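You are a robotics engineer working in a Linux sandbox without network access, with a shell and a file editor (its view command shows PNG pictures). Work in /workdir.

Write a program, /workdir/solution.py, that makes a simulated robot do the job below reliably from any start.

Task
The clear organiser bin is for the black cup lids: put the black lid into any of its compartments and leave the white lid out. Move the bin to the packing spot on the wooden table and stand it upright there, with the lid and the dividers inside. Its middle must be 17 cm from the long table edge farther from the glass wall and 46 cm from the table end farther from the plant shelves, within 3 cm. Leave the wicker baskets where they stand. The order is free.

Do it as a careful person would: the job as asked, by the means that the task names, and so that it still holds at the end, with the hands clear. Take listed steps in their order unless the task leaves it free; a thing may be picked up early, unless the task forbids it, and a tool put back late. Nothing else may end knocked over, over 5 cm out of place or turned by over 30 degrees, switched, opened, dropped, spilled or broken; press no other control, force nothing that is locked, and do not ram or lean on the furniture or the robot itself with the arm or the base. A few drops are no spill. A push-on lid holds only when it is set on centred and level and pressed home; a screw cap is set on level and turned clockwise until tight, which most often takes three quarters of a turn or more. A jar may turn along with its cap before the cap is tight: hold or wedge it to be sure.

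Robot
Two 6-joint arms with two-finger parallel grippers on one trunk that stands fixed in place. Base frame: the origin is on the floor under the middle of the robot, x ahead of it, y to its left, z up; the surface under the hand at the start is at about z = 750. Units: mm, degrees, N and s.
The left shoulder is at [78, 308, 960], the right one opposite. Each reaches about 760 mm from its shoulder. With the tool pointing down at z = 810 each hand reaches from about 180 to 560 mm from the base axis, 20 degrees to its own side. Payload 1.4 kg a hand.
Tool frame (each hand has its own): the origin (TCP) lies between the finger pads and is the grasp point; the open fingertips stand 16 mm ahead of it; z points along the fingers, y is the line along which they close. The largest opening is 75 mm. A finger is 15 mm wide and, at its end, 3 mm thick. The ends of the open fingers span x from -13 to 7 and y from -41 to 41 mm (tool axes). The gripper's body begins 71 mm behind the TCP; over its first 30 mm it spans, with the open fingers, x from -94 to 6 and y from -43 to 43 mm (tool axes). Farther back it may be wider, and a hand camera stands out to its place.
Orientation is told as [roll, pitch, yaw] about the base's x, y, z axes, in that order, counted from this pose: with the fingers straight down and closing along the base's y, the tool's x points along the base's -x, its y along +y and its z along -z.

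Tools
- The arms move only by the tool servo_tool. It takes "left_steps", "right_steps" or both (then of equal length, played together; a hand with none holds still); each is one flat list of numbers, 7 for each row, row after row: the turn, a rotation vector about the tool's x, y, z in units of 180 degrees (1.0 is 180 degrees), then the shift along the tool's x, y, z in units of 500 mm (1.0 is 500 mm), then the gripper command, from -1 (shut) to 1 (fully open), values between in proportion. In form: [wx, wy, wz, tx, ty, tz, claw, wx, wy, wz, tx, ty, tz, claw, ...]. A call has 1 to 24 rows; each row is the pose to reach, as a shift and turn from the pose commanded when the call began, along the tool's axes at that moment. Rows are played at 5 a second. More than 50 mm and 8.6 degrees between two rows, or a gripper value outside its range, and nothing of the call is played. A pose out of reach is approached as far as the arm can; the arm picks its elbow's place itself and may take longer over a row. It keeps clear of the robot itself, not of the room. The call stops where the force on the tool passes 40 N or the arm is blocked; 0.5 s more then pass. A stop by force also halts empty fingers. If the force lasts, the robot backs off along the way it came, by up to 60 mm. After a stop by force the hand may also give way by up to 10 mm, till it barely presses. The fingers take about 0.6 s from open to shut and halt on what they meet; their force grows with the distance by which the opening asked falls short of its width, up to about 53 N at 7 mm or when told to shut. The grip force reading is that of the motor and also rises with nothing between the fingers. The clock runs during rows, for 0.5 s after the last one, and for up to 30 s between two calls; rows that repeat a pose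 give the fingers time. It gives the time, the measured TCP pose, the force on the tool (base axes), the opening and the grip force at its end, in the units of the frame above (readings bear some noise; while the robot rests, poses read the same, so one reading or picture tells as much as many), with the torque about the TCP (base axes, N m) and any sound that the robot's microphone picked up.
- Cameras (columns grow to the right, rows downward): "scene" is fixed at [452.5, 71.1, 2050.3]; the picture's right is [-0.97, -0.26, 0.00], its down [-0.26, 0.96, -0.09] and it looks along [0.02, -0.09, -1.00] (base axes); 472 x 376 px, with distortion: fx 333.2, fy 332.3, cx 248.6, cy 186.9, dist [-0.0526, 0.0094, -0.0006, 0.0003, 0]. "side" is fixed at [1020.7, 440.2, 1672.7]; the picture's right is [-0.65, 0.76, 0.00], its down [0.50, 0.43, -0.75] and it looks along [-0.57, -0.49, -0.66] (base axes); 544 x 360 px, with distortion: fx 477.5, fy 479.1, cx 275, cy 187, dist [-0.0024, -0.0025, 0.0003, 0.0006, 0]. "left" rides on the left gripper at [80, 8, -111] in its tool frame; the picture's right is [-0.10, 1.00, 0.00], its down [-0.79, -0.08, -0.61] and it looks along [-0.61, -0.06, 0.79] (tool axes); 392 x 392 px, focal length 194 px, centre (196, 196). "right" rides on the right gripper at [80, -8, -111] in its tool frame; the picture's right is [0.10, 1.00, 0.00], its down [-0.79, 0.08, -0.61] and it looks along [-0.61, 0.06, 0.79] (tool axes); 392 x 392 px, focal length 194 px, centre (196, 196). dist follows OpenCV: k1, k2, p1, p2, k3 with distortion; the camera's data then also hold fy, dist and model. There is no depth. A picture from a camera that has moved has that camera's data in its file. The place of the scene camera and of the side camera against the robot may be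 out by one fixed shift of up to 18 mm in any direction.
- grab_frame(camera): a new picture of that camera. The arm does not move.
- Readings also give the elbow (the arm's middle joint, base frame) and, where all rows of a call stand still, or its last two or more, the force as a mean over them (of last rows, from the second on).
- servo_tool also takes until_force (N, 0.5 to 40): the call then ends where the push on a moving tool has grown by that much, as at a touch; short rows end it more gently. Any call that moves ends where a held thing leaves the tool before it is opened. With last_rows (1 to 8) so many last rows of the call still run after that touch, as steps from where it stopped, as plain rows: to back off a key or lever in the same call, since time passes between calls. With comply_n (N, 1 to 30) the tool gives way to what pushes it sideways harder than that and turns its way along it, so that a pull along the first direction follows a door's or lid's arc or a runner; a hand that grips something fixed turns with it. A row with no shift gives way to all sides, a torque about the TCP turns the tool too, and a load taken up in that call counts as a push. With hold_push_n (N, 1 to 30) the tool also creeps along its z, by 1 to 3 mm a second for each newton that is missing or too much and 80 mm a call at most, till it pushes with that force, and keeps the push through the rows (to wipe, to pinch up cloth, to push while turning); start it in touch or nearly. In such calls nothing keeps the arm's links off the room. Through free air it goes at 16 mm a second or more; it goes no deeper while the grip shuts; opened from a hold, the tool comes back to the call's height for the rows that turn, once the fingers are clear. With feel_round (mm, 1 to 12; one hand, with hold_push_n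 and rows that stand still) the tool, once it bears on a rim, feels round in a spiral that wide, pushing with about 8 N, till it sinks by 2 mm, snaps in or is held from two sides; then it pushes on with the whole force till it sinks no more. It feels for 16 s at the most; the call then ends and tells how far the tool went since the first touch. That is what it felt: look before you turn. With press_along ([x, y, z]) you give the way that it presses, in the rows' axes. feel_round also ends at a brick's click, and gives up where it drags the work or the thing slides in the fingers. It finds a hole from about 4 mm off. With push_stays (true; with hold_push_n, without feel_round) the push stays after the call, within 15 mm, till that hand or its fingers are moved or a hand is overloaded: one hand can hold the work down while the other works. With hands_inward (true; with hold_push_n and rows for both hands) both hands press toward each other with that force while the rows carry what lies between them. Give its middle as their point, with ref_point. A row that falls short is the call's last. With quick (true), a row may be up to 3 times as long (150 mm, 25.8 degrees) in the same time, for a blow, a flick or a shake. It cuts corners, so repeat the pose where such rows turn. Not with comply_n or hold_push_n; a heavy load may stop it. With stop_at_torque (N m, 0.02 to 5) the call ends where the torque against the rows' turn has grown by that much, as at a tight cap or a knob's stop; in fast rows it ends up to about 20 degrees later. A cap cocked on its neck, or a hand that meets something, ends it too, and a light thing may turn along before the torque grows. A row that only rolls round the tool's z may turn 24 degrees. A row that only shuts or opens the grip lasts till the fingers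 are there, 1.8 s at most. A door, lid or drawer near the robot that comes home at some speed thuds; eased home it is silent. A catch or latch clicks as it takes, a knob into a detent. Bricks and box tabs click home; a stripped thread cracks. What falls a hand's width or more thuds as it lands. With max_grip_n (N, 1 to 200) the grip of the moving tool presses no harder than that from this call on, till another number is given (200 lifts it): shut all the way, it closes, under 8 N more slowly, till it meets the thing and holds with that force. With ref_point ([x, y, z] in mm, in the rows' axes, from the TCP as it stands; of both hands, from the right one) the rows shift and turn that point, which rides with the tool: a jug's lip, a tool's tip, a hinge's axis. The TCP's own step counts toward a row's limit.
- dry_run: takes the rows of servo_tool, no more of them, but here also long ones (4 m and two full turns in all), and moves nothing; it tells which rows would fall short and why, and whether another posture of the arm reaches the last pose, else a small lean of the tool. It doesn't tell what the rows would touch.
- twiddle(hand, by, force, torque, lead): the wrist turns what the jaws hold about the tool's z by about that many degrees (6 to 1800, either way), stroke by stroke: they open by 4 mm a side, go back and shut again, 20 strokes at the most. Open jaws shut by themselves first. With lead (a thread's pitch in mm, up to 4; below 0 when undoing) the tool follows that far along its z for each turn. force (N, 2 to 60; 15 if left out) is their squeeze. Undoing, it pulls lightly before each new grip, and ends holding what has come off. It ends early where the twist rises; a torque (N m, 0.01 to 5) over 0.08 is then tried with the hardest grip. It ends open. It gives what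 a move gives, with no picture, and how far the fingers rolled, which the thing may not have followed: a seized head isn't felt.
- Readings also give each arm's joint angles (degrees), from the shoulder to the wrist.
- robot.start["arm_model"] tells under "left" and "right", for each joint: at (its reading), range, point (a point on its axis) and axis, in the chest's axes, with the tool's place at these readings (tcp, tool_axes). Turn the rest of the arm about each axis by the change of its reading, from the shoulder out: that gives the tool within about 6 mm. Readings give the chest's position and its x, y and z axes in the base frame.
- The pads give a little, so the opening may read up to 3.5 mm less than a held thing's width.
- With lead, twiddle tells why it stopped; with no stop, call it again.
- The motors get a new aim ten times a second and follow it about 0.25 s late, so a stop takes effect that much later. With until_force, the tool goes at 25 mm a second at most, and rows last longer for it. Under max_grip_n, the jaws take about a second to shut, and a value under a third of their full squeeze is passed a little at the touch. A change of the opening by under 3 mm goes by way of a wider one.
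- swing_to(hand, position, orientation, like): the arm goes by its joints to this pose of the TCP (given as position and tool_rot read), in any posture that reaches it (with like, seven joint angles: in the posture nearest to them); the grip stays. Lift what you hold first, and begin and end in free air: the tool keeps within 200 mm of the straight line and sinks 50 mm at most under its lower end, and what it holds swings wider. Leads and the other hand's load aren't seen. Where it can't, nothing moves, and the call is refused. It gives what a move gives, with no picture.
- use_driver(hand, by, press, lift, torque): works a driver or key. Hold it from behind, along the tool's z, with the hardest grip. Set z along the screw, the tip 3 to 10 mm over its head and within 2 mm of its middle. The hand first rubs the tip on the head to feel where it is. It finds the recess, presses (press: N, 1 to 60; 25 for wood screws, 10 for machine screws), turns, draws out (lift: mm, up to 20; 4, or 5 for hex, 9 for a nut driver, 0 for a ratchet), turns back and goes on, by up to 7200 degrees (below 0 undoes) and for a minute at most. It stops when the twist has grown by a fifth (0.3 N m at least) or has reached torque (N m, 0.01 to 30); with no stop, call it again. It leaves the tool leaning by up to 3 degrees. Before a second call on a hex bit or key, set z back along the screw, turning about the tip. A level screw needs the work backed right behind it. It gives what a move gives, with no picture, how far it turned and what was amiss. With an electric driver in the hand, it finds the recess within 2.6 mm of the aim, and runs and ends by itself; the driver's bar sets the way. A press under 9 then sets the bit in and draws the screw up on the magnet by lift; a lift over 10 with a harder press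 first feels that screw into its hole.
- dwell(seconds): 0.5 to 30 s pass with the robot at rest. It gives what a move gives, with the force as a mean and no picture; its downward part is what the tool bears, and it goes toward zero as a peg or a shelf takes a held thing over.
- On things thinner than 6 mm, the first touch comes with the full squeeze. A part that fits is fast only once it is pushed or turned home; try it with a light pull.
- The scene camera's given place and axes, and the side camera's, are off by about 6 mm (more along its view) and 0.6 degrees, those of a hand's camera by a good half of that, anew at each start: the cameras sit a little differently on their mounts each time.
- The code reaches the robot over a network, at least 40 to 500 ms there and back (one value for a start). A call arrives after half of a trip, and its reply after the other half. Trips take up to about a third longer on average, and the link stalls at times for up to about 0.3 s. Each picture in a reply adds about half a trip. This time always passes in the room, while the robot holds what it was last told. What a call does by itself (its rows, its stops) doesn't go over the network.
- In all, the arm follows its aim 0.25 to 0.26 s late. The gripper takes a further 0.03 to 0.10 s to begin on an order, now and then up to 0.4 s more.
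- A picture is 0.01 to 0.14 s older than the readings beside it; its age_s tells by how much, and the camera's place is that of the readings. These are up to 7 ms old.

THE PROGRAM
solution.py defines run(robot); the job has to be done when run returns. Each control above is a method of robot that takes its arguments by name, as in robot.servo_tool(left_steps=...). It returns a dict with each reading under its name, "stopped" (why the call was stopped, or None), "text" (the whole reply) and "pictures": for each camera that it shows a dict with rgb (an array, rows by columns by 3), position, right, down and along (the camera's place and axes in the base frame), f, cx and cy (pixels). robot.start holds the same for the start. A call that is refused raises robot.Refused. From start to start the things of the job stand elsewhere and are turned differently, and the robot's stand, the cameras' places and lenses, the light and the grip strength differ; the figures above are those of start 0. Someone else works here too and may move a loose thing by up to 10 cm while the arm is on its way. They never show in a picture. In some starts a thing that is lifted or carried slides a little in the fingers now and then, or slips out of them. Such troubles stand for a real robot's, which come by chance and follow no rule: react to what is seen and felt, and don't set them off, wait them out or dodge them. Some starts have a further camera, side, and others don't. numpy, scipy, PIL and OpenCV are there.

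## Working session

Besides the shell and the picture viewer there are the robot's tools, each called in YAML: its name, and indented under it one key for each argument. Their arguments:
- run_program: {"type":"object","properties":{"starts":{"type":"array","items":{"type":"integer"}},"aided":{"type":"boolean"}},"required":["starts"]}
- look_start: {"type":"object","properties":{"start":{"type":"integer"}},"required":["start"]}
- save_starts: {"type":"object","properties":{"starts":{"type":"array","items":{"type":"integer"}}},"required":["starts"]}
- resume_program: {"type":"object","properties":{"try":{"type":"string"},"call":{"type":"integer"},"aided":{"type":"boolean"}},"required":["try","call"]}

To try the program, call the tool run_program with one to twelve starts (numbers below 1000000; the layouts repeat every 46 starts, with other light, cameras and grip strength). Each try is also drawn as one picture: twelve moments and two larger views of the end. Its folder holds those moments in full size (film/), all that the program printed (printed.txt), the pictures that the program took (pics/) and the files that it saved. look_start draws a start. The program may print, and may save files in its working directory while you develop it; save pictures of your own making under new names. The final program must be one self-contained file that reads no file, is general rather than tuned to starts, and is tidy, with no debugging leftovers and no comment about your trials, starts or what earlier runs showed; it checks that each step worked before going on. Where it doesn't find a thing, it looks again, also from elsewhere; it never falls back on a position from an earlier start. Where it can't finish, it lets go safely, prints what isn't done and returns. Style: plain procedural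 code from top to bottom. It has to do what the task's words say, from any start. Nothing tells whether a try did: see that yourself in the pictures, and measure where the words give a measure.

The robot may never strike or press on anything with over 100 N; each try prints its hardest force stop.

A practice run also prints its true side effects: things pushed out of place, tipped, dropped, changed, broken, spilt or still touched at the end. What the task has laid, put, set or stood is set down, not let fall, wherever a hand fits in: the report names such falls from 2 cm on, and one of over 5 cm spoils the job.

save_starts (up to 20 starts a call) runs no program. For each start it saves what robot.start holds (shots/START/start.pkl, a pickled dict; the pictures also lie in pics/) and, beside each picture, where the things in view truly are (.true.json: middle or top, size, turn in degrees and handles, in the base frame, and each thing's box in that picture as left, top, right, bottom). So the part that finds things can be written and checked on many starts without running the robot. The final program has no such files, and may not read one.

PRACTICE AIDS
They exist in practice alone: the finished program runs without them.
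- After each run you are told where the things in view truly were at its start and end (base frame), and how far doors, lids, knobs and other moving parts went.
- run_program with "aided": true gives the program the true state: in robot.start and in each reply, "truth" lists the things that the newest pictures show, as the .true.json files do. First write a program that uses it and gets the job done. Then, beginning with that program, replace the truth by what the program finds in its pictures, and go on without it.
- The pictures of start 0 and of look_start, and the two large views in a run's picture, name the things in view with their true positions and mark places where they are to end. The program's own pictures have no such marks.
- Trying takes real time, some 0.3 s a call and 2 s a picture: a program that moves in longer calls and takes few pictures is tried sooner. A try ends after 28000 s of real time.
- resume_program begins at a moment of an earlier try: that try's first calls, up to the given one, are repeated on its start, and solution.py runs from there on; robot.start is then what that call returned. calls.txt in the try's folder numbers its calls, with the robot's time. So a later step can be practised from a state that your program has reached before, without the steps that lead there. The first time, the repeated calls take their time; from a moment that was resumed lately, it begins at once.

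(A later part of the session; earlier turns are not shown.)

```bash
cd /workdir && sed -n 330,660p main.py
```

```text
                hidden=hand_mask(mount, bot.reading[camera + '_opening']))


def look_towards(bot, hand, point):
    """A wide view of the table from a hand held high, in the direction of `point`."""
    heading = point - shoulder(bot, hand)
    azimuth = np.degrees(np.arctan2(heading[1], heading[0]))
    position = np.r_[shoulder(bot, hand)[:2], 1100] + yawed(azimuth) @ [250, 0, 0]
    poses = [(position, tool_axes(azimuth, pitch)) for pitch in (68, 62, 56)]
    swing(bot, hand, first_reachable(bot, hand, poses, 'a view of the table'), 0)
    return look(bot, hand)


def shade(picture, channel):
    """The logarithm of one colour, so that contrasts do not depend on the light; NaN where hidden."""
    image = np.log(cv2.GaussianBlur(picture['rgb'][..., channel].astype(np.float32), (0, 0), 0.7) + 25)
    return np.where(picture.get('hidden', False), np.float32(np.nan), image)


def sample(image, pixels):
    table = np.nan_to_num(pixels, nan=-99).astype(np.float32).reshape(-1, pixels.shape[-2], 2)
    values = cv2.remap(image, table, None, cv2.INTER_LINEAR, borderMode=cv2.BORDER_CONSTANT, borderValue=np.nan)
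    return values.reshape(pixels.shape[:-1])


def across(directions):
    return directions[..., ::-1] * [1, -1] / np.linalg.norm(directions, axis=-1, keepdims=True)


def fit_outline(outline, response, guess, spread, reaches, least, shifts=(0,)):
    """Moves a model onto the edges of a picture.

    outline(values) gives the model's pixels and their normals, response(pixels, normals) tells how much the
    picture looks like the edge there, and `spread` how far each value may be from its guess. One fit begins at
    each of the `shifts` from the guess. Gives the best one's values, and for each of its points whether it lies
    on an edge and whether it is in view.
    """
    guess, stiffness, fits = np.array(guess, float), 1 / np.square(spread), []
    for shift in shifts:
        values = guess + shift
        for reach in reaches:
            pixels, normals = outline(values)
            offsets = np.arange(-reach, reach + 0.01, 0.25)
            strength = response(pixels[:, None] + offsets[:, None] * normals[:, None], normals[:, None])
            in_view = np.isfinite(strength[:, len(offsets) // 2])
            strength = np.nan_to_num(strength) * (1 - 0.3 * (offsets / reach) ** 2)
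            found, gaps = in_view & (strength.max(1) > least), offsets[strength.argmax(1)]
            jacobian = np.nan_to_num([np.sum((outline(values + step)[0] - pixels) * normals, 1) / 0.01
                                      for step in 0.01 * np.eye(len(values))]).T
            change = np.zeros(len(values))
            for sharpness in range(1, 7):
                weights = found / (1 + ((gaps - jacobian @ change) / max(0.5, reach / sharpness)) ** 2) ** 2 / 1.5
                change = np.linalg.solve(jacobian.T @ (weights[:, None] * jacobian) + np.diag(stiffness),
                                         jacobian.T @ (weights * gaps) + stiffness * (guess - values))
            values = values + change
        fits.append((values, found & (np.abs(gaps - jacobian @ change) < 1.2), in_view))
    return max(fits, key=lambda fit: fit[1].sum())


def level_shifts(reach, step):
    offsets = sorted(range(-reach, reach + 1, step), key=abs)
    return [[x, y, 0, 0, 0, 0] for x in offsets for y in offsets]


def brightening(image):
    return lambda pixels, normals: sample(image, pixels + normals) - sample(image, pixels - normals)


def calibrate_on_fingers(bot, picture):
    """Finds where the left camera sits against its open fingertips, and keeps the clearest measurement."""
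    points, directions = points_along(FINGER_OUTLINES, 1.5)

    def outline(shift):
        pixels = project(bot.mount['left'], points - shift)
        return pixels, across(project(bot.mount['left'], points - shift + directions) - pixels)

    shift, matched, _ = fit_outline(outline, brightening(shade(picture, 0)), [0, 0, 0], [5, 5, 6], (12, 8, 4, 2, 2), 0.12)
    if matched.mean() > max(bot.finger_match, 0.6):
        bot.camera_shift['left'], bot.finger_match = shift, matched.mean()


# ---------------------------------------------------------------- finding the table

def table_border(picture):
    """Points round the table top as far as it is seen, and for each whether it is more than the picture's frame."""
    rgb = cv2.GaussianBlur(picture['rgb'].astype(np.float32), (0, 0), 1)
    warmth = rgb[..., 0] - rgb[..., 2]
    level = np.percentile(warmth, 92)
    wood = (warmth > max(0.25 * level, 8)) & (rgb[..., 0] > 0.5 * np.median(rgb[warmth >= level, 0]))
    wood = cv2.morphologyEx(np.uint8(wood), cv2.MORPH_OPEN, np.ones((3, 3)))
    patches = [contour[:, 0] for contour in cv2.findContours(wood, cv2.RETR_EXTERNAL, cv2.CHAIN_APPROX_NONE)[0]
               if cv2.contourArea(contour) > 900]
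    if not patches:
        raise Setback('the table is not in view')
    pixels = np.vstack(patches)
    inside = np.all((pixels > 2) & (pixels < np.array(wood.shape[::-1]) - 3), 1)
    return on_level(picture, pixels, TABLE_Z), inside


def outermost_edge(points, real, azimuth):
    """The side of a border that faces away from `azimuth`: its points and the length over which it is seen."""
    depth, along = (points @ yawed(azimuth)).T[:2]
    on_edge = real & (depth < np.percentile(depth, 1) + 18)
    return points[on_edge], 20 * len(set(along[on_edge] // 20))


def find_near_edge(picture):
    """The yaw of the table and the distance of its near edge from the robot."""
    points, real = table_border(picture)
    yaw = max(np.arange(-60, 60.5, 0.5), key=lambda azimuth: len(outermost_edge(points, real, azimuth)[0]))
    edge, length = outermost_edge(points, real, yaw)
    if length < 250:
        raise Setback('the near edge of the table is not in view')
    depth, along = (edge @ yawed(yaw)).T[:2]
    yaw -= np.degrees(np.polyfit(along, depth, 1)[0])
    return yaw, np.median(edge @ yawed(yaw)[:, 0]) - EDGE_ROUNDING


def find_right_end(picture, yaw, near):
    """Where the right end of the table lies along the table's y, or None."""
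    points, real = table_border(picture)
    nearby = np.abs(points @ yawed(yaw)[:, 0] - near - 300) < 350
    if not nearby.any():
        return None
    edge, length = outermost_edge(points[nearby], real[nearby], yaw + 90)
    return np.median(edge @ yawed(yaw)[:, 1]) - EDGE_ROUNDING if length >= 160 else None


# ---------------------------------------------------------------- finding the bin

def search_bin(picture, around, reach, yaws):
    """The place within `reach` where the bin's straight edges best match the bright lines of the picture."""
    image, step, rim = shade(picture, 2), 4, 50
    ticks = step * np.arange(-reach // step - rim, reach // step + rim + 1)
    grid = np.stack(np.meshgrid(ticks, ticks, [0], indexing='ij'), -1)[:, :, 0]
    best, place = -np.inf, None
    for yaw in yaws:
        centre, score = np.r_[around[:5], around[5] + yaw], 0
        for middle, axis, length in BIN_BARS:
            view = sample(image, project(picture, to_base(centre, grid + middle)))
            line = view - (np.roll(view, 2, 1 - axis) + np.roll(view, -2, 1 - axis)) / 2
            line = cv2.blur(np.clip(np.nan_to_num(line), -0.15, 0.15), np.roll([1, length // step], axis))
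            score = score + cv2.dilate(line, np.ones((3, 3)))[rim:-rim, rim:-rim] * np.sqrt(length)
        score = cv2.blur(score, (3, 3))
        if score.max() > best:
            offset = grid[rim:-rim, rim:-rim].reshape(-1, 3)[score.argmax()]
            best, place = score.max(), np.r_[to_base(centre, offset), centre[3:]]
    return place


def fit_bin(picture, guess, reach, spread):
    """The bin's place within about `reach` of `guess`, or None. `spread` is the doubt in height and in tilt."""
    image = shade(picture, 2)
    points, directions = points_along(BIN_EDGES + [np.array(line) * [1, -1, 1] for line in BIN_EDGES], 10)
    distances = np.linalg.norm(to_base(guess, points) - picture['position'], axis=1)
    widths = np.maximum(2, 4.5 * picture['f'] / distances)[:, None, None]

    def outline(place):
        pixels = project(picture, to_base(place, points))
        return pixels, across(project(picture, to_base(place, points + directions)) - pixels)

    def bright_line(pixels, normals):
        a, b = sample(image, pixels - widths * normals), sample(image, pixels + widths * normals)
        return sample(image, pixels) - 0.75 * np.maximum(a, b) - 0.25 * np.minimum(a, b)

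    place, matched, in_view = fit_outline(outline, bright_line, guess, [30, 30, spread[0], spread[1], spread[1], 5],
                                          (12, 9, 6, 4, 3, 2, 2), 0.03, level_shifts(reach, 20))
    lengthwise = np.abs(directions[:, 1]) > 0.7
    clear = all(matched[part].sum() > max(10, 0.5 * in_view[part].sum()) for part in (lengthwise, ~lengthwise))
    return place if clear else None


def find_bin(picture, around, reach, turned, spread=(4, 0.3)):
    """The upright bin's place within `reach` and `turned` degrees of `around`, or None."""
    upright = np.r_[around[:2], TABLE_Z, 0, 0, around[5]]
    return fit_bin(picture, search_bin(picture, upright, reach, np.arange(-turned, turned + 1, 4)), 0, spread)


def follow_bin(picture, box, reach=0):
    """The bin's place as the readings of the arm that took the picture have it, their errors included."""
    seen = fit_bin(picture, box, reach, (12, 3))
    if seen is None or np.linalg.norm(seen[:3] - box[:3]) > 25 + reach:
        raise Setback('the bin is not where it was')
    return seen


# ---------------------------------------------------------------- finding the lid

def lid_rings(count):
    angles = np.linspace(0, 2 * np.pi, count, endpoint=False)
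    return np.array([np.c_[radius * np.cos(angles), radius * np.sin(angles), z + 0 * angles] for radius, z in LID_PROFILE])


def lid_silhouette(picture, place, rings=lid_rings(72)):
    """Pixels round the lid with their outward normals."""
    pixels = project(picture, to_base(place, rings))
    normals = across(np.roll(pixels[1], -1, 0) - np.roll(pixels[1], 1, 0))
    normals *= np.sign(np.sum(normals * (pixels[1] - pixels[1].mean(0))))
    return pixels[np.sum(pixels * normals, -1).argmax(0), np.arange(len(normals))], normals


def lid_shade(picture, warmth=0, floor=0):
    """A picture in which the black lid is dark, with its small glints removed.

    `warmth` sets wood and wicker off from the lid's grey reflections, and `floor` evens out what is dark.
    """
    red, _, blue = np.float32(picture['rgb']).transpose(2, 0, 1)
    image = cv2.morphologyEx(red + warmth * np.maximum(red - blue, 0), cv2.MORPH_OPEN, np.ones((3, 3)))
    return shade(dict(picture, rgb=image[..., None] + floor), 0)


def fit_lid(picture, guess, reach, spread):
    """The lid's place within about `reach` of `guess`, or None. `spread` is the doubt in x, y, z and tilt."""
    place, matched, in_view = fit_outline(
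        lambda values: lid_silhouette(picture, values), brightening(lid_shade(picture, 2, 50)), guess,
        [*spread, spread[-1], 0.01], (12, 8, 5, 3, 2, 2), 0.07, level_shifts(reach, 12))
    return place if matched.sum() > max(16, 0.55 * in_view.sum()) else None


def find_lid(picture, table, heights, least):
    """The place on the table where a ring of the lid's size is darkest against what is round it, or None.

    The lid's flat top may mirror a lamp, so only its rim counts. A full match scores 1; it must pass `least`.
    """
    image, step = lid_shade(picture), 4
    grid = np.stack(np.meshgrid(np.arange(-60, 860, step), np.arange(-60, 1420, step), [0], indexing='ij'), -1)[:, :, 0]
    best, lid = least, None
    for z in heights:
        points = to_base(np.r_[table[:2], z, table[3:]], grid)
        view, score = sample(image, project(picture, points + [0, 0, LID_HEIGHT / 3])), 0
        for angle in range(0, 360, 15):
            shifts = np.int32(np.round(np.outer([39, 44, 54, 59], yawed(angle)[0, :2]) / step))
            views = [np.roll(view, shift, (0, 1)) for shift in shifts]
            score = score + np.tanh(np.nan_to_num(np.minimum(*views[2:]) - np.minimum(*views[:2])) / 0.3) / 24
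        score = np.where(grid[..., 0] > 0, cv2.blur(score, (3, 3)), 0)
        if score.max() > best:
            best, lid = score.max(), np.r_[points.reshape(-1, 3)[score.argmax()], 0, 0, table[5]]
    return lid


def find_cover_edge(picture, lid):
    """How far the lid's middle lies behind the near edge of the basket's cover, and that edge's yaw; or None.

    The edge juts out a little over the basket's white lining, the first whitish line in front of the lid.
    """
    whiteness = shade(picture, 2) - 0.7 * shade(picture, 0)
    depths, yaws = np.arange(-20.0, 200), lid[5] + np.arange(-12, 13)
    grid = np.stack(np.meshgrid(-depths, np.arange(-200, 201, 5), [-COVER_THICKNESS], indexing='ij'), -1)[:, :, 0]
    beside_lid = np.linalg.norm(grid, axis=2) > LID_RADIUS + 12
    scores = []
    for yaw in yaws:
        view = np.where(beside_lid, sample(whiteness, project(picture, to_base(np.r_[lid[:5], yaw], grid))), np.nan)
        score = np.clip(np.nan_to_num(view[4:] - view[:-4]), -0.4, 0.4).sum(1)
        scores.append(np.convolve(score, [0.25, 0.5, 0.25], 'same'))
    scores = np.array(scores)
    clear = np.flatnonzero(scores.max(0) > 2.4)
    if len(clear) == 0:
        return None
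    nearest = scores[:, :clear[0] + 22]
    row, column = np.unravel_index(nearest.argmax(), nearest.shape)
    return depths[2 + column] + 3, yaws[row]


# ---------------------------------------------------------------- the table and the bin

def survey(bot):
    """Clears the view and gives the place of the table's near right corner."""
    for hand in SIDES:
        rise(bot, hand)
    bot.table_yaw, near = find_near_edge(look(bot, 'scene'))
    for hand in SIDES:
        park(bot, hand)
    picture = look(bot, 'scene')
    middle = np.r_[yawed(bot.table_yaw) @ [near + 350, -200, TABLE_Z], 0, 0, bot.table_yaw]
    box = find_bin(picture, middle, 450, 24, (10, 0.3))
    if box is None:
        box = look_for_bin(bot, middle)
    else:
        correction = np.array([0, 0, TABLE_Z - box[2]])
        bot.camera_shift['scene'] += correction
        picture['position'] += correction
        box[:3] += correction
    yaw, near = find_near_edge(picture)
    end = find_right_end(picture, yaw, near)
    if end is None:
        end = right_end_from_hand(bot, box, yaw, near)
    return np.r_[yawed(yaw) @ [near, end, TABLE_Z], 0, 0, yaw]


def look_for_bin(bot, around):
    """Looks over the table with the right hand for a bin that the scene camera does not show."""
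    for aside in (0, -250, 250):
        box = find_bin(look_towards(bot, 'right', to_base(around, [0, aside, 0])), around, 450, 32, (12, 3))
        if box is not None:
            return np.r_[box[:2], TABLE_Z, 0, 0, box[5]]
    raise Setback('the bin is nowhere in view')


def right_end_from_hand(bot, box, yaw, near):
    """Looks at the table's end together with the bin, whose known place corrects that of the hand's camera."""
    for aside in (200, 300, 100):
        picture = look_towards(bot, 'right', to_base(box, [0, -aside, 0]))
        seen = fit_bin(picture, box, 40, (12, 3))
        if seen is not None:
            correction = axes_of(box) @ axes_of(seen).T
            end = find_right_end(dict(picture, position=to_base(box, to_local(seen, picture['position'])),
                                      **{name: correction @ picture[name] for name in VIEW_AXES}), yaw, near)
            if end is not None:
                return end
    raise Setback('the end of the table is not in view')


def wall_grasp(box, roll, height=0, pitch=85):
    return pose_at(box, [-122, 0, 60 + height], 0, pitch, roll)


def clear_of_robot(spot, shift):
    """The spot, turned as far as needed for the bin to stay clear of the robot's plate, which may overhang the table."""
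    spot = spot.copy()
    corners = np.array([(-124, 172, 0), (-120, 184, 0), (-112, 190, 0)])
    while abs(spot[5]) > 2 and to_base(spot, corners * [1, np.sign(spot[5]), 1])[:, 0].min() + shift < PLATE_FRONT + 15:
        spot[5] -= np.sign(spot[5])
    return spot


def slide_bin(bot, box, spot):
    """Pinches the bin's low wall with the right hand and slides the bin to the spot."""
    def margin(roll):
        poses = [wall_grasp(place, roll, height) for place in (box, clear_of_robot(spot, 0)) for height in (0, 70)]
        return min(solve_arm(bot, 'right', pose)[1] for pose in poses)
```

```bash
cd /workdir && sed -n 660,1000p main.py; cat tail.py; cat mk.sh lg.sh
```

```text
    roll = max((90, -90), key=margin)
    views = [wall_grasp(box, roll, 170, pitch) for pitch in (75, 65, 55)]
    swing(bot, 'right', first_reachable(bot, 'right', views, 'the bin'), 60)
    seen = follow_bin(look(bot, 'right'), box, 40)
    move(bot, 'right', wall_grasp(seen, roll, 70))
    seen = follow_bin(look(bot, 'right'), seen)
    spot = clear_of_robot(spot, seen[0] - box[0])
    move(bot, 'right', wall_grasp(seen, roll), 15)
    bot.holds_bin = True
    if not 1 < set_fingers(bot, 'right', 0) < 9:
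        raise Setback("the fingers missed the bin's wall")
    for stroke in range(4):
        now = find_bin(look(bot, 'scene'), box, 130, 12)
        if now is None and stroke > 0:
            break
        box = box if now is None else now
        if np.linalg.norm(box[:2] - spot[:2]) < 5:
            break
        position, axes = bot.aim['right'] if stroke else tool_pose(bot, 'right')
        rotation = yawed(0 if stroke else spot[5] - box[5])
        goal = np.r_[spot[:2], 0] + rotation @ (position - np.r_[box[:2], 0]), rotation @ axes
        if not reachable(bot, 'right', [goal], 0.5):
            raise Setback('the right hand cannot follow the bin to its spot')
        play(bot, 'right', straight(bot.aim['right'], goal, 15))
        if bot.reading['right_opening'] < 1:
            raise Setback('the bin slipped out of the fingers')
        box = spot
    let_go_of_bin(bot)


def let_go_of_bin(bot):
    bot.holds_bin = False
    play(bot, 'right', straight(bot.aim['right'], tool_pose(bot, 'right'), 10))
    set_fingers(bot, 'right', 40)
    move(bot, 'right', backed(tool_pose(bot, 'right'), 60), 20)


# ---------------------------------------------------------------- the lid

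def look_for_lid(bot, table, box):
    """Looks into the bin and over the table with the left hand for a lid that the scene camera does not show."""
    for point in (box[:3], *to_base(table, [(300, along, 0) for along in (700, 950, 1200)])):
        lid = find_lid(look_towards(bot, 'left', point), table, [TABLE_Z, TABLE_Z + COVER_HEIGHT], 0.7)
        if lid is not None:
            return lid
    raise Setback('the black lid is nowhere in view')


def inspect_lid(bot, table, lid):
    """Looks at the lid from above with the left hand.

    Gives its place, turned as the cover's edge in front of it, and how far its middle lies behind that edge.
    """
    views = [backed(pose_at(lid, [0, 0, 0], azimuth, pitch, 90), distance)
             for pitch, distance in ((60, 160), (50, 170), (70, 150), (40, 180)) for azimuth in (0, 20, 40)]
    swing(bot, 'left', first_reachable(bot, 'left', views, 'a view of the lid'), FULL_OPENING)
    picture = look(bot, 'left')
    lid = find_lid(picture, table, TABLE_Z + np.arange(-30, 136, 15), 0.75)
    if lid is not None:
        lid = fit_lid(picture, lid, 12, (20, 20, 20, 3))
    if lid is None:
        raise Setback('the left hand does not see the black lid')
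    edge = find_cover_edge(picture, lid)
    if edge is None:
        raise Setback("the left hand does not see the basket's edge")
    return np.r_[lid[:5], edge[1]], edge[0]


def follow_lid(bot, lid, spread=(8, 8, 8, 1.5)):
    """The lid's place from a new picture of the left hand."""
    now = fit_lid(look(bot, 'left'), lid, 12 * (spread[0] // 6), spread)
    if now is None or np.linalg.norm(now[:2] - lid[:2]) > 2.2 * spread[0]:
        raise Setback('the lid is not where it was')
    return now


def hook_pose(lid, pitch, slack=0.0, height=0.0):
    """The shut hand's pose when it reaches over the lid, with its fingertips `slack` behind it."""
    axes = tool_axes(0, pitch, 90)
    tip = [LID_PROFILE[-1][0] + 3 + 9 / np.tan(np.radians(pitch - 10)) + slack, 0, 9 + height]
    return pose_at(lid, tip - FINGERTIP * axes[:, 2] + 2 * axes[:, 0], 0, pitch, 90)


def drag_lid(bot, lid, behind_edge):
    """Hooks the fingertips behind the lid and draws it forward till it overhangs the cover's edge."""
    way = behind_edge - OVERHANG_DEPTH
    for pitch in (55, 65, 50, 75, 45, 40, 35):
        if reachable(bot, 'left', [hook_pose(lid, pitch, *point) for point in ((-20, 45), (8, 16), (8, 0), (-way, 0))], 2):
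            break
    else:
        raise Setback('the left hand cannot reach behind the lid')
    swing(bot, 'left', hook_pose(lid, pitch, -20, 45), 0)
    lid = follow_lid(bot, lid, (12, 12, 12, 2.5))
    goal = to_base(lid, [-way, 0, 0])
    for height in (16, 0):
        move(bot, 'left', hook_pose(lid, pitch, 6, height), 8)
        lid = follow_lid(bot, lid, (7, 7, 3, 1))
    hook = to_base(lid, [6, 0, 0])
    for _ in range(10):
        rest, slack = -to_local(lid, goal)[0], to_local(lid, hook)[0]
        if rest < 4 or slack < -25:
            break
        stroke = min(25, rest)
        move(bot, 'left', hook_pose(lid, pitch, slack - stroke), 6)
        hook = to_base(lid, [slack - stroke, 0, 0])
        lid = follow_lid(bot, np.r_[to_base(lid, [min(0, 3 + max(0, slack) - stroke), 0, 0]), lid[3:]], (10, 8, 3, 1))
    move(bot, 'left', hook_pose(lid, pitch, 3), 6)
    move(bot, 'left', hook_pose(lid, pitch, 0, 45), 12)
    return lid


def pinch_pose(lid, grip, below=5.0, tipped=0.0, opening=FULL_OPENING):
    """The hand's pose with its lower finger `below` the lid's overhang.

    With `tipped` the finger has raised the lid's rim by that angle, and has slid a little farther under it.
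    """
    axes, heading, up = tool_axes(grip.azimuth, grip.pitch, 90), yawed(grip.azimuth)[:, 0], np.array([0, 0, 1.0])
    pitch, angle = np.radians([grip.pitch, tipped])
    depth = LID_RADIUS - grip.inset * heading[0]
    tip = np.array([-grip.inset, 0, 0]) - (depth * np.tan(pitch) + below) * up
    tip += 2 * LID_RADIUS * ((1 - np.cos(angle)) * heading + np.sin(angle) * up) + 6 * (angle / pitch) ** 3 * axes[:, 2]
    upwards = np.sin(pitch) * heading + np.cos(pitch) * up
    return pose_at(lid, tip - FINGERTIP * axes[:, 2] + opening / 2 * upwards - axes[:, 0], grip.azimuth, grip.pitch, 90)


def pinch_approach(lid, grip):
    """The poses by which the lower finger comes down in front of the lid and goes under it."""
    before = backed(pinch_pose(lid, grip, 8), 48)
    return [raised(before, 55), before, backed(pinch_pose(lid, grip, 6), 15), pinch_pose(lid, grip)]


def choose_grip(bot, lid, behind_edge):
    """The straightest and flattest way under the lid that the arm has room for."""
    for azimuth, pitch in [(0, 20), (0, 25), (15, 25), (30, 25), (0, 35), (15, 35), (30, 35), (45, 25), (45, 35), (15, 45),
                           (30, 45), (45, 45), (60, 35), (45, 52), (30, 52)]:
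        grip = SimpleNamespace(azimuth=azimuth, pitch=pitch, inset=behind_edge + 7 + 8 * np.sin(np.radians(azimuth)))
        poses = pinch_approach(lid, grip)
        if reachable(bot, 'left', poses + [raised(pose, -4) for pose in poses], 3):
            return grip
    raise Setback('the left hand cannot reach under the lid')


def pinch_lid(bot, lid, behind_edge):
    """Brings the lower finger under the overhang, tips the lid up till it lies on that finger, and shuts the hand."""
    grip = choose_grip(bot, lid, behind_edge)
    swing(bot, 'left', pinch_approach(lid, grip)[0], FULL_OPENING)
    lid = follow_lid(bot, lid, (12, 12, 12, 2.5))
    try:
        for stage, stride in ((1, 20), (2, 8), (3, 4)):
            move(bot, 'left', pinch_approach(lid, grip)[stage], stride)
            lid = follow_lid(bot, lid)
    except Setback:
        play(bot, 'left', straight(bot.aim['left'], pinch_approach(lid, grip)[1], 8))
        raise
    arc = [pinch_pose(lid, grip, 0, share * (grip.pitch - 2), FULL_OPENING - share * (FULL_OPENING - 28))
           for share in np.arange(1, 11) / 10]
    play(bot, 'left', [led(bot, 'left', pose) for pose in arc], 28)
    set_fingers(bot, 'left', 0, max_grip_n=30)
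    check_lid_held(bot)
    move(bot, 'left', raised(tool_pose(bot, 'left'), 50), 12)
    check_lid_held(bot)


def pick_up_lid(bot, table, lid):
    for _ in range(4):
        lid, behind_edge = inspect_lid(bot, table, lid)
        if behind_edge < OVERHANG_DEPTH + 6:
            bot.lid_source = lid
            return pinch_lid(bot, lid, behind_edge)
        lid = drag_lid(bot, lid, behind_edge)
    raise Setback('the lid does not come to the edge')


def holds_lid(bot):
    return bot.opening['left'] == 0 and 6 < bot.reading['left_opening'] < 26


def check_lid_held(bot):
    if not holds_lid(bot):
        raise Setback('the lid is not in the fingers')


def lid_sag(bot):
    """By how much the held lid hangs below the line of the fingers: the more it does, the farther they shut."""
    angles = np.arange(40, -1, -1)
    widths = LID_HEIGHT * np.cos(np.radians(angles)) - (LID_RADIUS - LID_PROFILE[-1][0]) * np.sin(np.radians(angles))
    return np.interp(bot.reading['left_opening'] + 0.7, widths, angles)


def lid_in_hand(bot, picture):
    """How the lid is held: its sag, its offset to the side and how far its rim reaches behind the TCP.

    The hand's camera sees the lid edge-on; the offset that covers its dark pixels best is taken.
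    """
    (position, axes), sag, width = tool_pose(bot, 'left'), lid_sag(bot), bot.reading['left_opening']
    depth = GRIP_DEPTH + 0.8 * LID_HEIGHT * np.sin(np.radians(sag))
    rings = (lid_rings(24).reshape(-1, 3) + [LID_RADIUS, 0, 0])[:, [1, 2, 0]] @ turn([sag, 0, 0]).T

    def silhouette(offset):
        hull = cv2.convexHull(np.int32(16 * project(picture, position + (rings + [offset, -width / 2 - 1, -depth]) @ axes.T)))
        return cv2.fillConvexPoly(np.zeros(picture['hidden'].shape, np.uint8), hull, 1, shift=4) > picture['hidden']

    light = np.float32(cv2.medianBlur(picture['rgb'].max(2), 5))
    nearby = cv2.dilate(np.uint8(silhouette(-8)), np.ones((41, 41))) > picture['hidden']
    darkness = np.clip(4 * (0.75 - light / np.percentile(light[nearby], 65)), -1, 1)
    offset = max(range(-36, 16), key=lambda offset: darkness[silhouette(offset)].sum() - 0.05 * (offset + 8) ** 2)
    return SimpleNamespace(sag=sag, offset=offset, depth=depth, width=width)


def leaning_pose(stand, hold, height=0.0, share=None):
    """The hand's pose when the held lid stands on its far edge, `height` above `stand`.

    With `share` the grip is loose and the lid has sunk that much of its way down, with its rim sliding along
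    the lower finger to the tip.
    """
    pitch = RELEASE_PITCH - hold.sag / 2
    lean, depth, opening = pitch + hold.sag, hold.depth, hold.width
    if share is not None:
        pitch, lean = pitch + share * (LAST_PITCH - pitch), lean + share * (LAST_LEAN - lean)
        depth, opening = depth - share ** 2 * (depth + FINGERTIP), LOOSE_OPENING
    rim = 2 * LID_RADIUS * turn([0, lean, 0]) @ [-1, 0, 0] + [0, -hold.offset, height]
    return pose_at(stand, rim + tool_axes(0, pitch, 90) @ [0, opening / 2, depth], 0, pitch, 90)


def lay_lid_down(bot, stand, hold):
    """Stands the lid on its far edge, loosens the grip, and lowers the near edge till it slides off the finger."""
    move(bot, 'left', leaning_pose(stand, hold, 15), 15)
    check_lid_held(bot)
    move(bot, 'left', leaning_pose(stand, hold, -4), 5)
    set_fingers(bot, 'left', LOOSE_OPENING)
    arc = [leaning_pose(stand, hold, 0, share) for share in np.arange(1, 15) / 14]
    play(bot, 'left', [led(bot, 'left', pose) for pose in arc])
    move(bot, 'left', backed(arc[-1], 20), 5)
    move(bot, 'left', raised(backed(arc[-1], 35), 50), 20)


def stand_in_bin(box, compartment, azimuth):
    """Where the lid's far edge is to meet the floor of a front compartment."""
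    point = np.array([-62, compartment, BIN_FLOOR]) + yawed(azimuth) @ [34, 0, 0]
    return np.r_[to_base(box, point), box[3:5], box[5] + azimuth]


def choose_compartment(bot, box, hold):
    """The first front compartment that the arm has room for, and the direction in which the hand goes into it."""
    for compartment in (124, 2, -120):
        for azimuth in (-10, -20, 0, -32):
            stand = stand_in_bin(box, compartment, azimuth)
            poses = [leaning_pose(stand, hold, height) for height in (190, 80, -15)]
            if reachable(bot, 'left', poses + [backed(leaning_pose(stand, hold, 0, 1), way) for way in (0, 35)], 6):
                return compartment, azimuth
    raise Setback('the left hand cannot reach into the bin')


def put_lid_in_bin(bot, box):
    """Carries the lid over the bin and lays it down in a front compartment."""
    rise(bot, 'left', 1020)
    hold = lid_in_hand(bot, look(bot, 'left'))
    way_in = choose_compartment(bot, box, hold)
    swing(bot, 'left', leaning_pose(stand_in_bin(box, *way_in), hold, 190))
    for reach, height in ((40, 145), (0, 80), (0, 35)):
        check_lid_held(bot)
        picture = look(bot, 'left')
        box, hold = follow_bin(picture, box, reach), lid_in_hand(bot, picture)
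        move(bot, 'left', leaning_pose(stand_in_bin(box, *way_in), hold, height), 20)
    check_lid_held(bot)
    lay_lid_down(bot, stand_in_bin(box, *way_in), lid_in_hand(bot, look(bot, 'left')))


def put_lid_back(bot):
    """Lays the held lid down on the cover that it was taken from."""
    rise(bot, 'left', 1020)
    hold = lid_in_hand(bot, look(bot, 'left'))
    stand = np.r_[to_base(bot.lid_source, [75, 0, 0]), bot.lid_source[3:]]
    swing(bot, 'left', leaning_pose(stand, hold, 60))
    lay_lid_down(bot, stand, hold)


# ---------------------------------------------------------------- the job

def next_step(bot, table, tolerance):
    """Looks at how things stand, notes what is still undone, and does it."""
    for hand in SIDES:
        park(bot, hand)
    picture, spot = look(bot, 'scene'), np.r_[to_base(table, SPOT), table[3:]]
    middle = np.r_[to_base(table, [300, 420, 0]), table[3:]]
    box = find_bin(picture, middle, 380, 32)
    if box is None:
        box = look_for_bin(bot, middle)
    if np.linalg.norm(box[:2] - spot[:2]) > tolerance:
        bot.undone = 'the bin is not on its spot'
        return slide_bin(bot, box, spot)
    bot.undone = 'the black lid is not in the bin'
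    if not holds_lid(bot):
        lid = find_lid(picture, table, [TABLE_Z, TABLE_Z + COVER_HEIGHT], 0.6)
        if lid is None:
            lid = look_for_lid(bot, table, box)
        if np.all(np.abs(to_local(box, lid[:3])[:2]) < [115, 185]):
            bot.undone = None
            return
        pick_up_lid(bot, table, np.r_[lid[:2], TABLE_Z + COVER_HEIGHT, lid[3:]])
    put_lid_in_bin(bot, box)


def attempt(step, bot, *arguments):
    """Runs a step and gives its result; after a setback the bin is let go and the result is None."""
    try:
        return step(bot, *arguments)
    except (Setback, bot.robot.Refused) as setback:
        print('Setback:', setback)
    if bot.holds_bin:
        attempt(let_go_of_bin, bot)


def run(robot):
    bot = connect(robot)
    calibrate_on_fingers(bot, robot.start['pictures']['left'])
    table = None
    for count in range(12):
        if table is None:
            table = attempt(survey, bot)
        else:
            attempt(next_step, bot, table, min(10 + count, 20))
        if bot.undone is None:
            print('Done: the bin stands on its spot with the black lid in it.')
            return
    if holds_lid(bot):
        attempt(put_lid_back, bot)
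    for hand in SIDES:
        attempt(park, bot, hand)
    print('Not done:', bot.undone)


# ======== development wrapper ========
import pickle, time, sys
np.set_printoptions(linewidth=220, suppress=True, precision=1)
import builtins
_log = open('log.txt', 'w', buffering=1)
def dprint(*a): builtins.print(*a, file=_log)
D = SimpleNamespace(n=0, truth={}, bot=None, depth=0)
class Spy:
    def __init__(s, r): s.r = r; s.start = r.start; s.Refused = r.Refused; s.note(r.start)
    def note(s, rep):
        for t in rep.get('truth', []):
            k = t['name']
            if k == 'cup lid':
                if 'white' not in D.truth and t['centre'][2] < 800 or 'white' in D.truth and np.linalg.norm(np.array(t['centre']) - D.truth['white']['centre']) < 3: k = 'white'
                else: k = 'black'
            if k in ('black', 'clear organiser bin', 'large basket lid', 'large lidded basket'):
                o = D.truth.get(k)
                if o is None or np.linalg.norm(np.array(o['centre']) - t['centre']) > 1.5 or abs(o['tilt'] - t['tilt']) > 1: dprint('      TRUE', k, t['centre'], 'yaw', t['yaw'], 'tilt', t['tilt'], t.get('foot_top_z'))
                else: continue
            D.truth[k] = t
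    def servo_tool(s, **kw):
        rep = s.r.servo_tool(**kw); D.n += 1; h = 'left' if 'left_steps' in kw else 'right'
        dprint('%3d' % D.n, '%.0fs' % rep['time'], sys._getframe(2).f_code.co_name, h, len(kw[h + '_steps']) // 7, 'p', rep[h + '_position'], 'F', rep[h + '_wrist_force'], 'open', rep[h + '_opening'], rep[h + '_grasp_force'], 'q', np.round(np.array(rep[h + '_joint angles'])[JOINTS]).astype(int), rep['stopped'] or '', rep.get('sound') or '')
        return rep
    def grab_frame(s, camera):
        rep = s.r.grab_frame(camera=camera); D.n += 1; s.note(rep); D.rep = rep
        return rep
    def dry_run(s, **kw):
        rep = s.r.dry_run(**kw); D.n += 1
        if 'short' in rep['text']: dprint('%3d' % D.n, 'dry', sys._getframe(2).f_code.co_name, rep['text'][:150])
        return rep
    def swing_to(s, **kw):
        rep = s.r.swing_to(**kw); D.n += 1; dprint('%3d' % D.n, 'swing_to', kw['hand'], np.array(rep[kw['hand'] + '_position']) - kw['position'])
        return rep
    def __getattr__(s, k): return getattr(s.r, k)
def _wrap(name, show):
    f = globals()[name]
    def g(*a, **k):
        r = f(*a, **k); show(r, a); return r
    globals()[name] = g
def _look(r, a):
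    bot = a[0]; pickle.dump(dict(pic=r, cam=a[1], reading={k: v for k, v in bot.reading.items() if k != 'pictures'}, truth=dict(D.truth), mount={h: dict(m, rgb=np.zeros((392, 392, 0))) for h, m in bot.mount.items()}, shift=bot.camera_shift), open('g%03d_%s.pkl' % (D.n, a[1]), 'wb'))
def _say(name): return lambda r, a: dprint('    %d' % D.n, name, r)
def _moved(r, a):
    p = tool_pose(a[0], a[1]); dprint('        err', p[0] - a[2][0], turn_vector(p[1] @ a[2][1].T))
def _cal(r, a): dprint('    shift', a[0].camera_shift['left'], round(a[0].finger_match, 2))
_wrap('look', _look); _wrap('move', _moved); _wrap('swing', _moved); _wrap('calibrate_on_fingers', _cal)
for _n in ('fit_bin', 'clear_of_robot', 'fit_lid', 'find_lid', 'find_cover_edge', 'find_near_edge', 'find_right_end', 'survey', 'choose_grip', 'lid_in_hand', 'choose_compartment'): _wrap(_n, _say(_n))
def print(*a):
    dprint(*a); builtins.print(*a)
_run = run
def run(robot):
    _run(Spy(robot))
#!/bin/bash
cat main.py tail.py "$@" > solution.py
#!/bin/bash
# lg.sh run from to : log lines between call numbers
awk -v a=$2 -v b=$3 '{ if ($1 ~ /^[0-9]+$/) n=$1; if (n>=a && n<=b) print }' runs/$1/log.txt | grep -v "shift" | sed -e 's/np.float64//g' -e 's/  */ /g' -e 's/\([0-9]\.[0-9]\)[0-9]*/\1/g' | awk '/^ err/{printf " %s",$0;next}{printf "\n%s",$0}' | cut -c1-210; echo
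```

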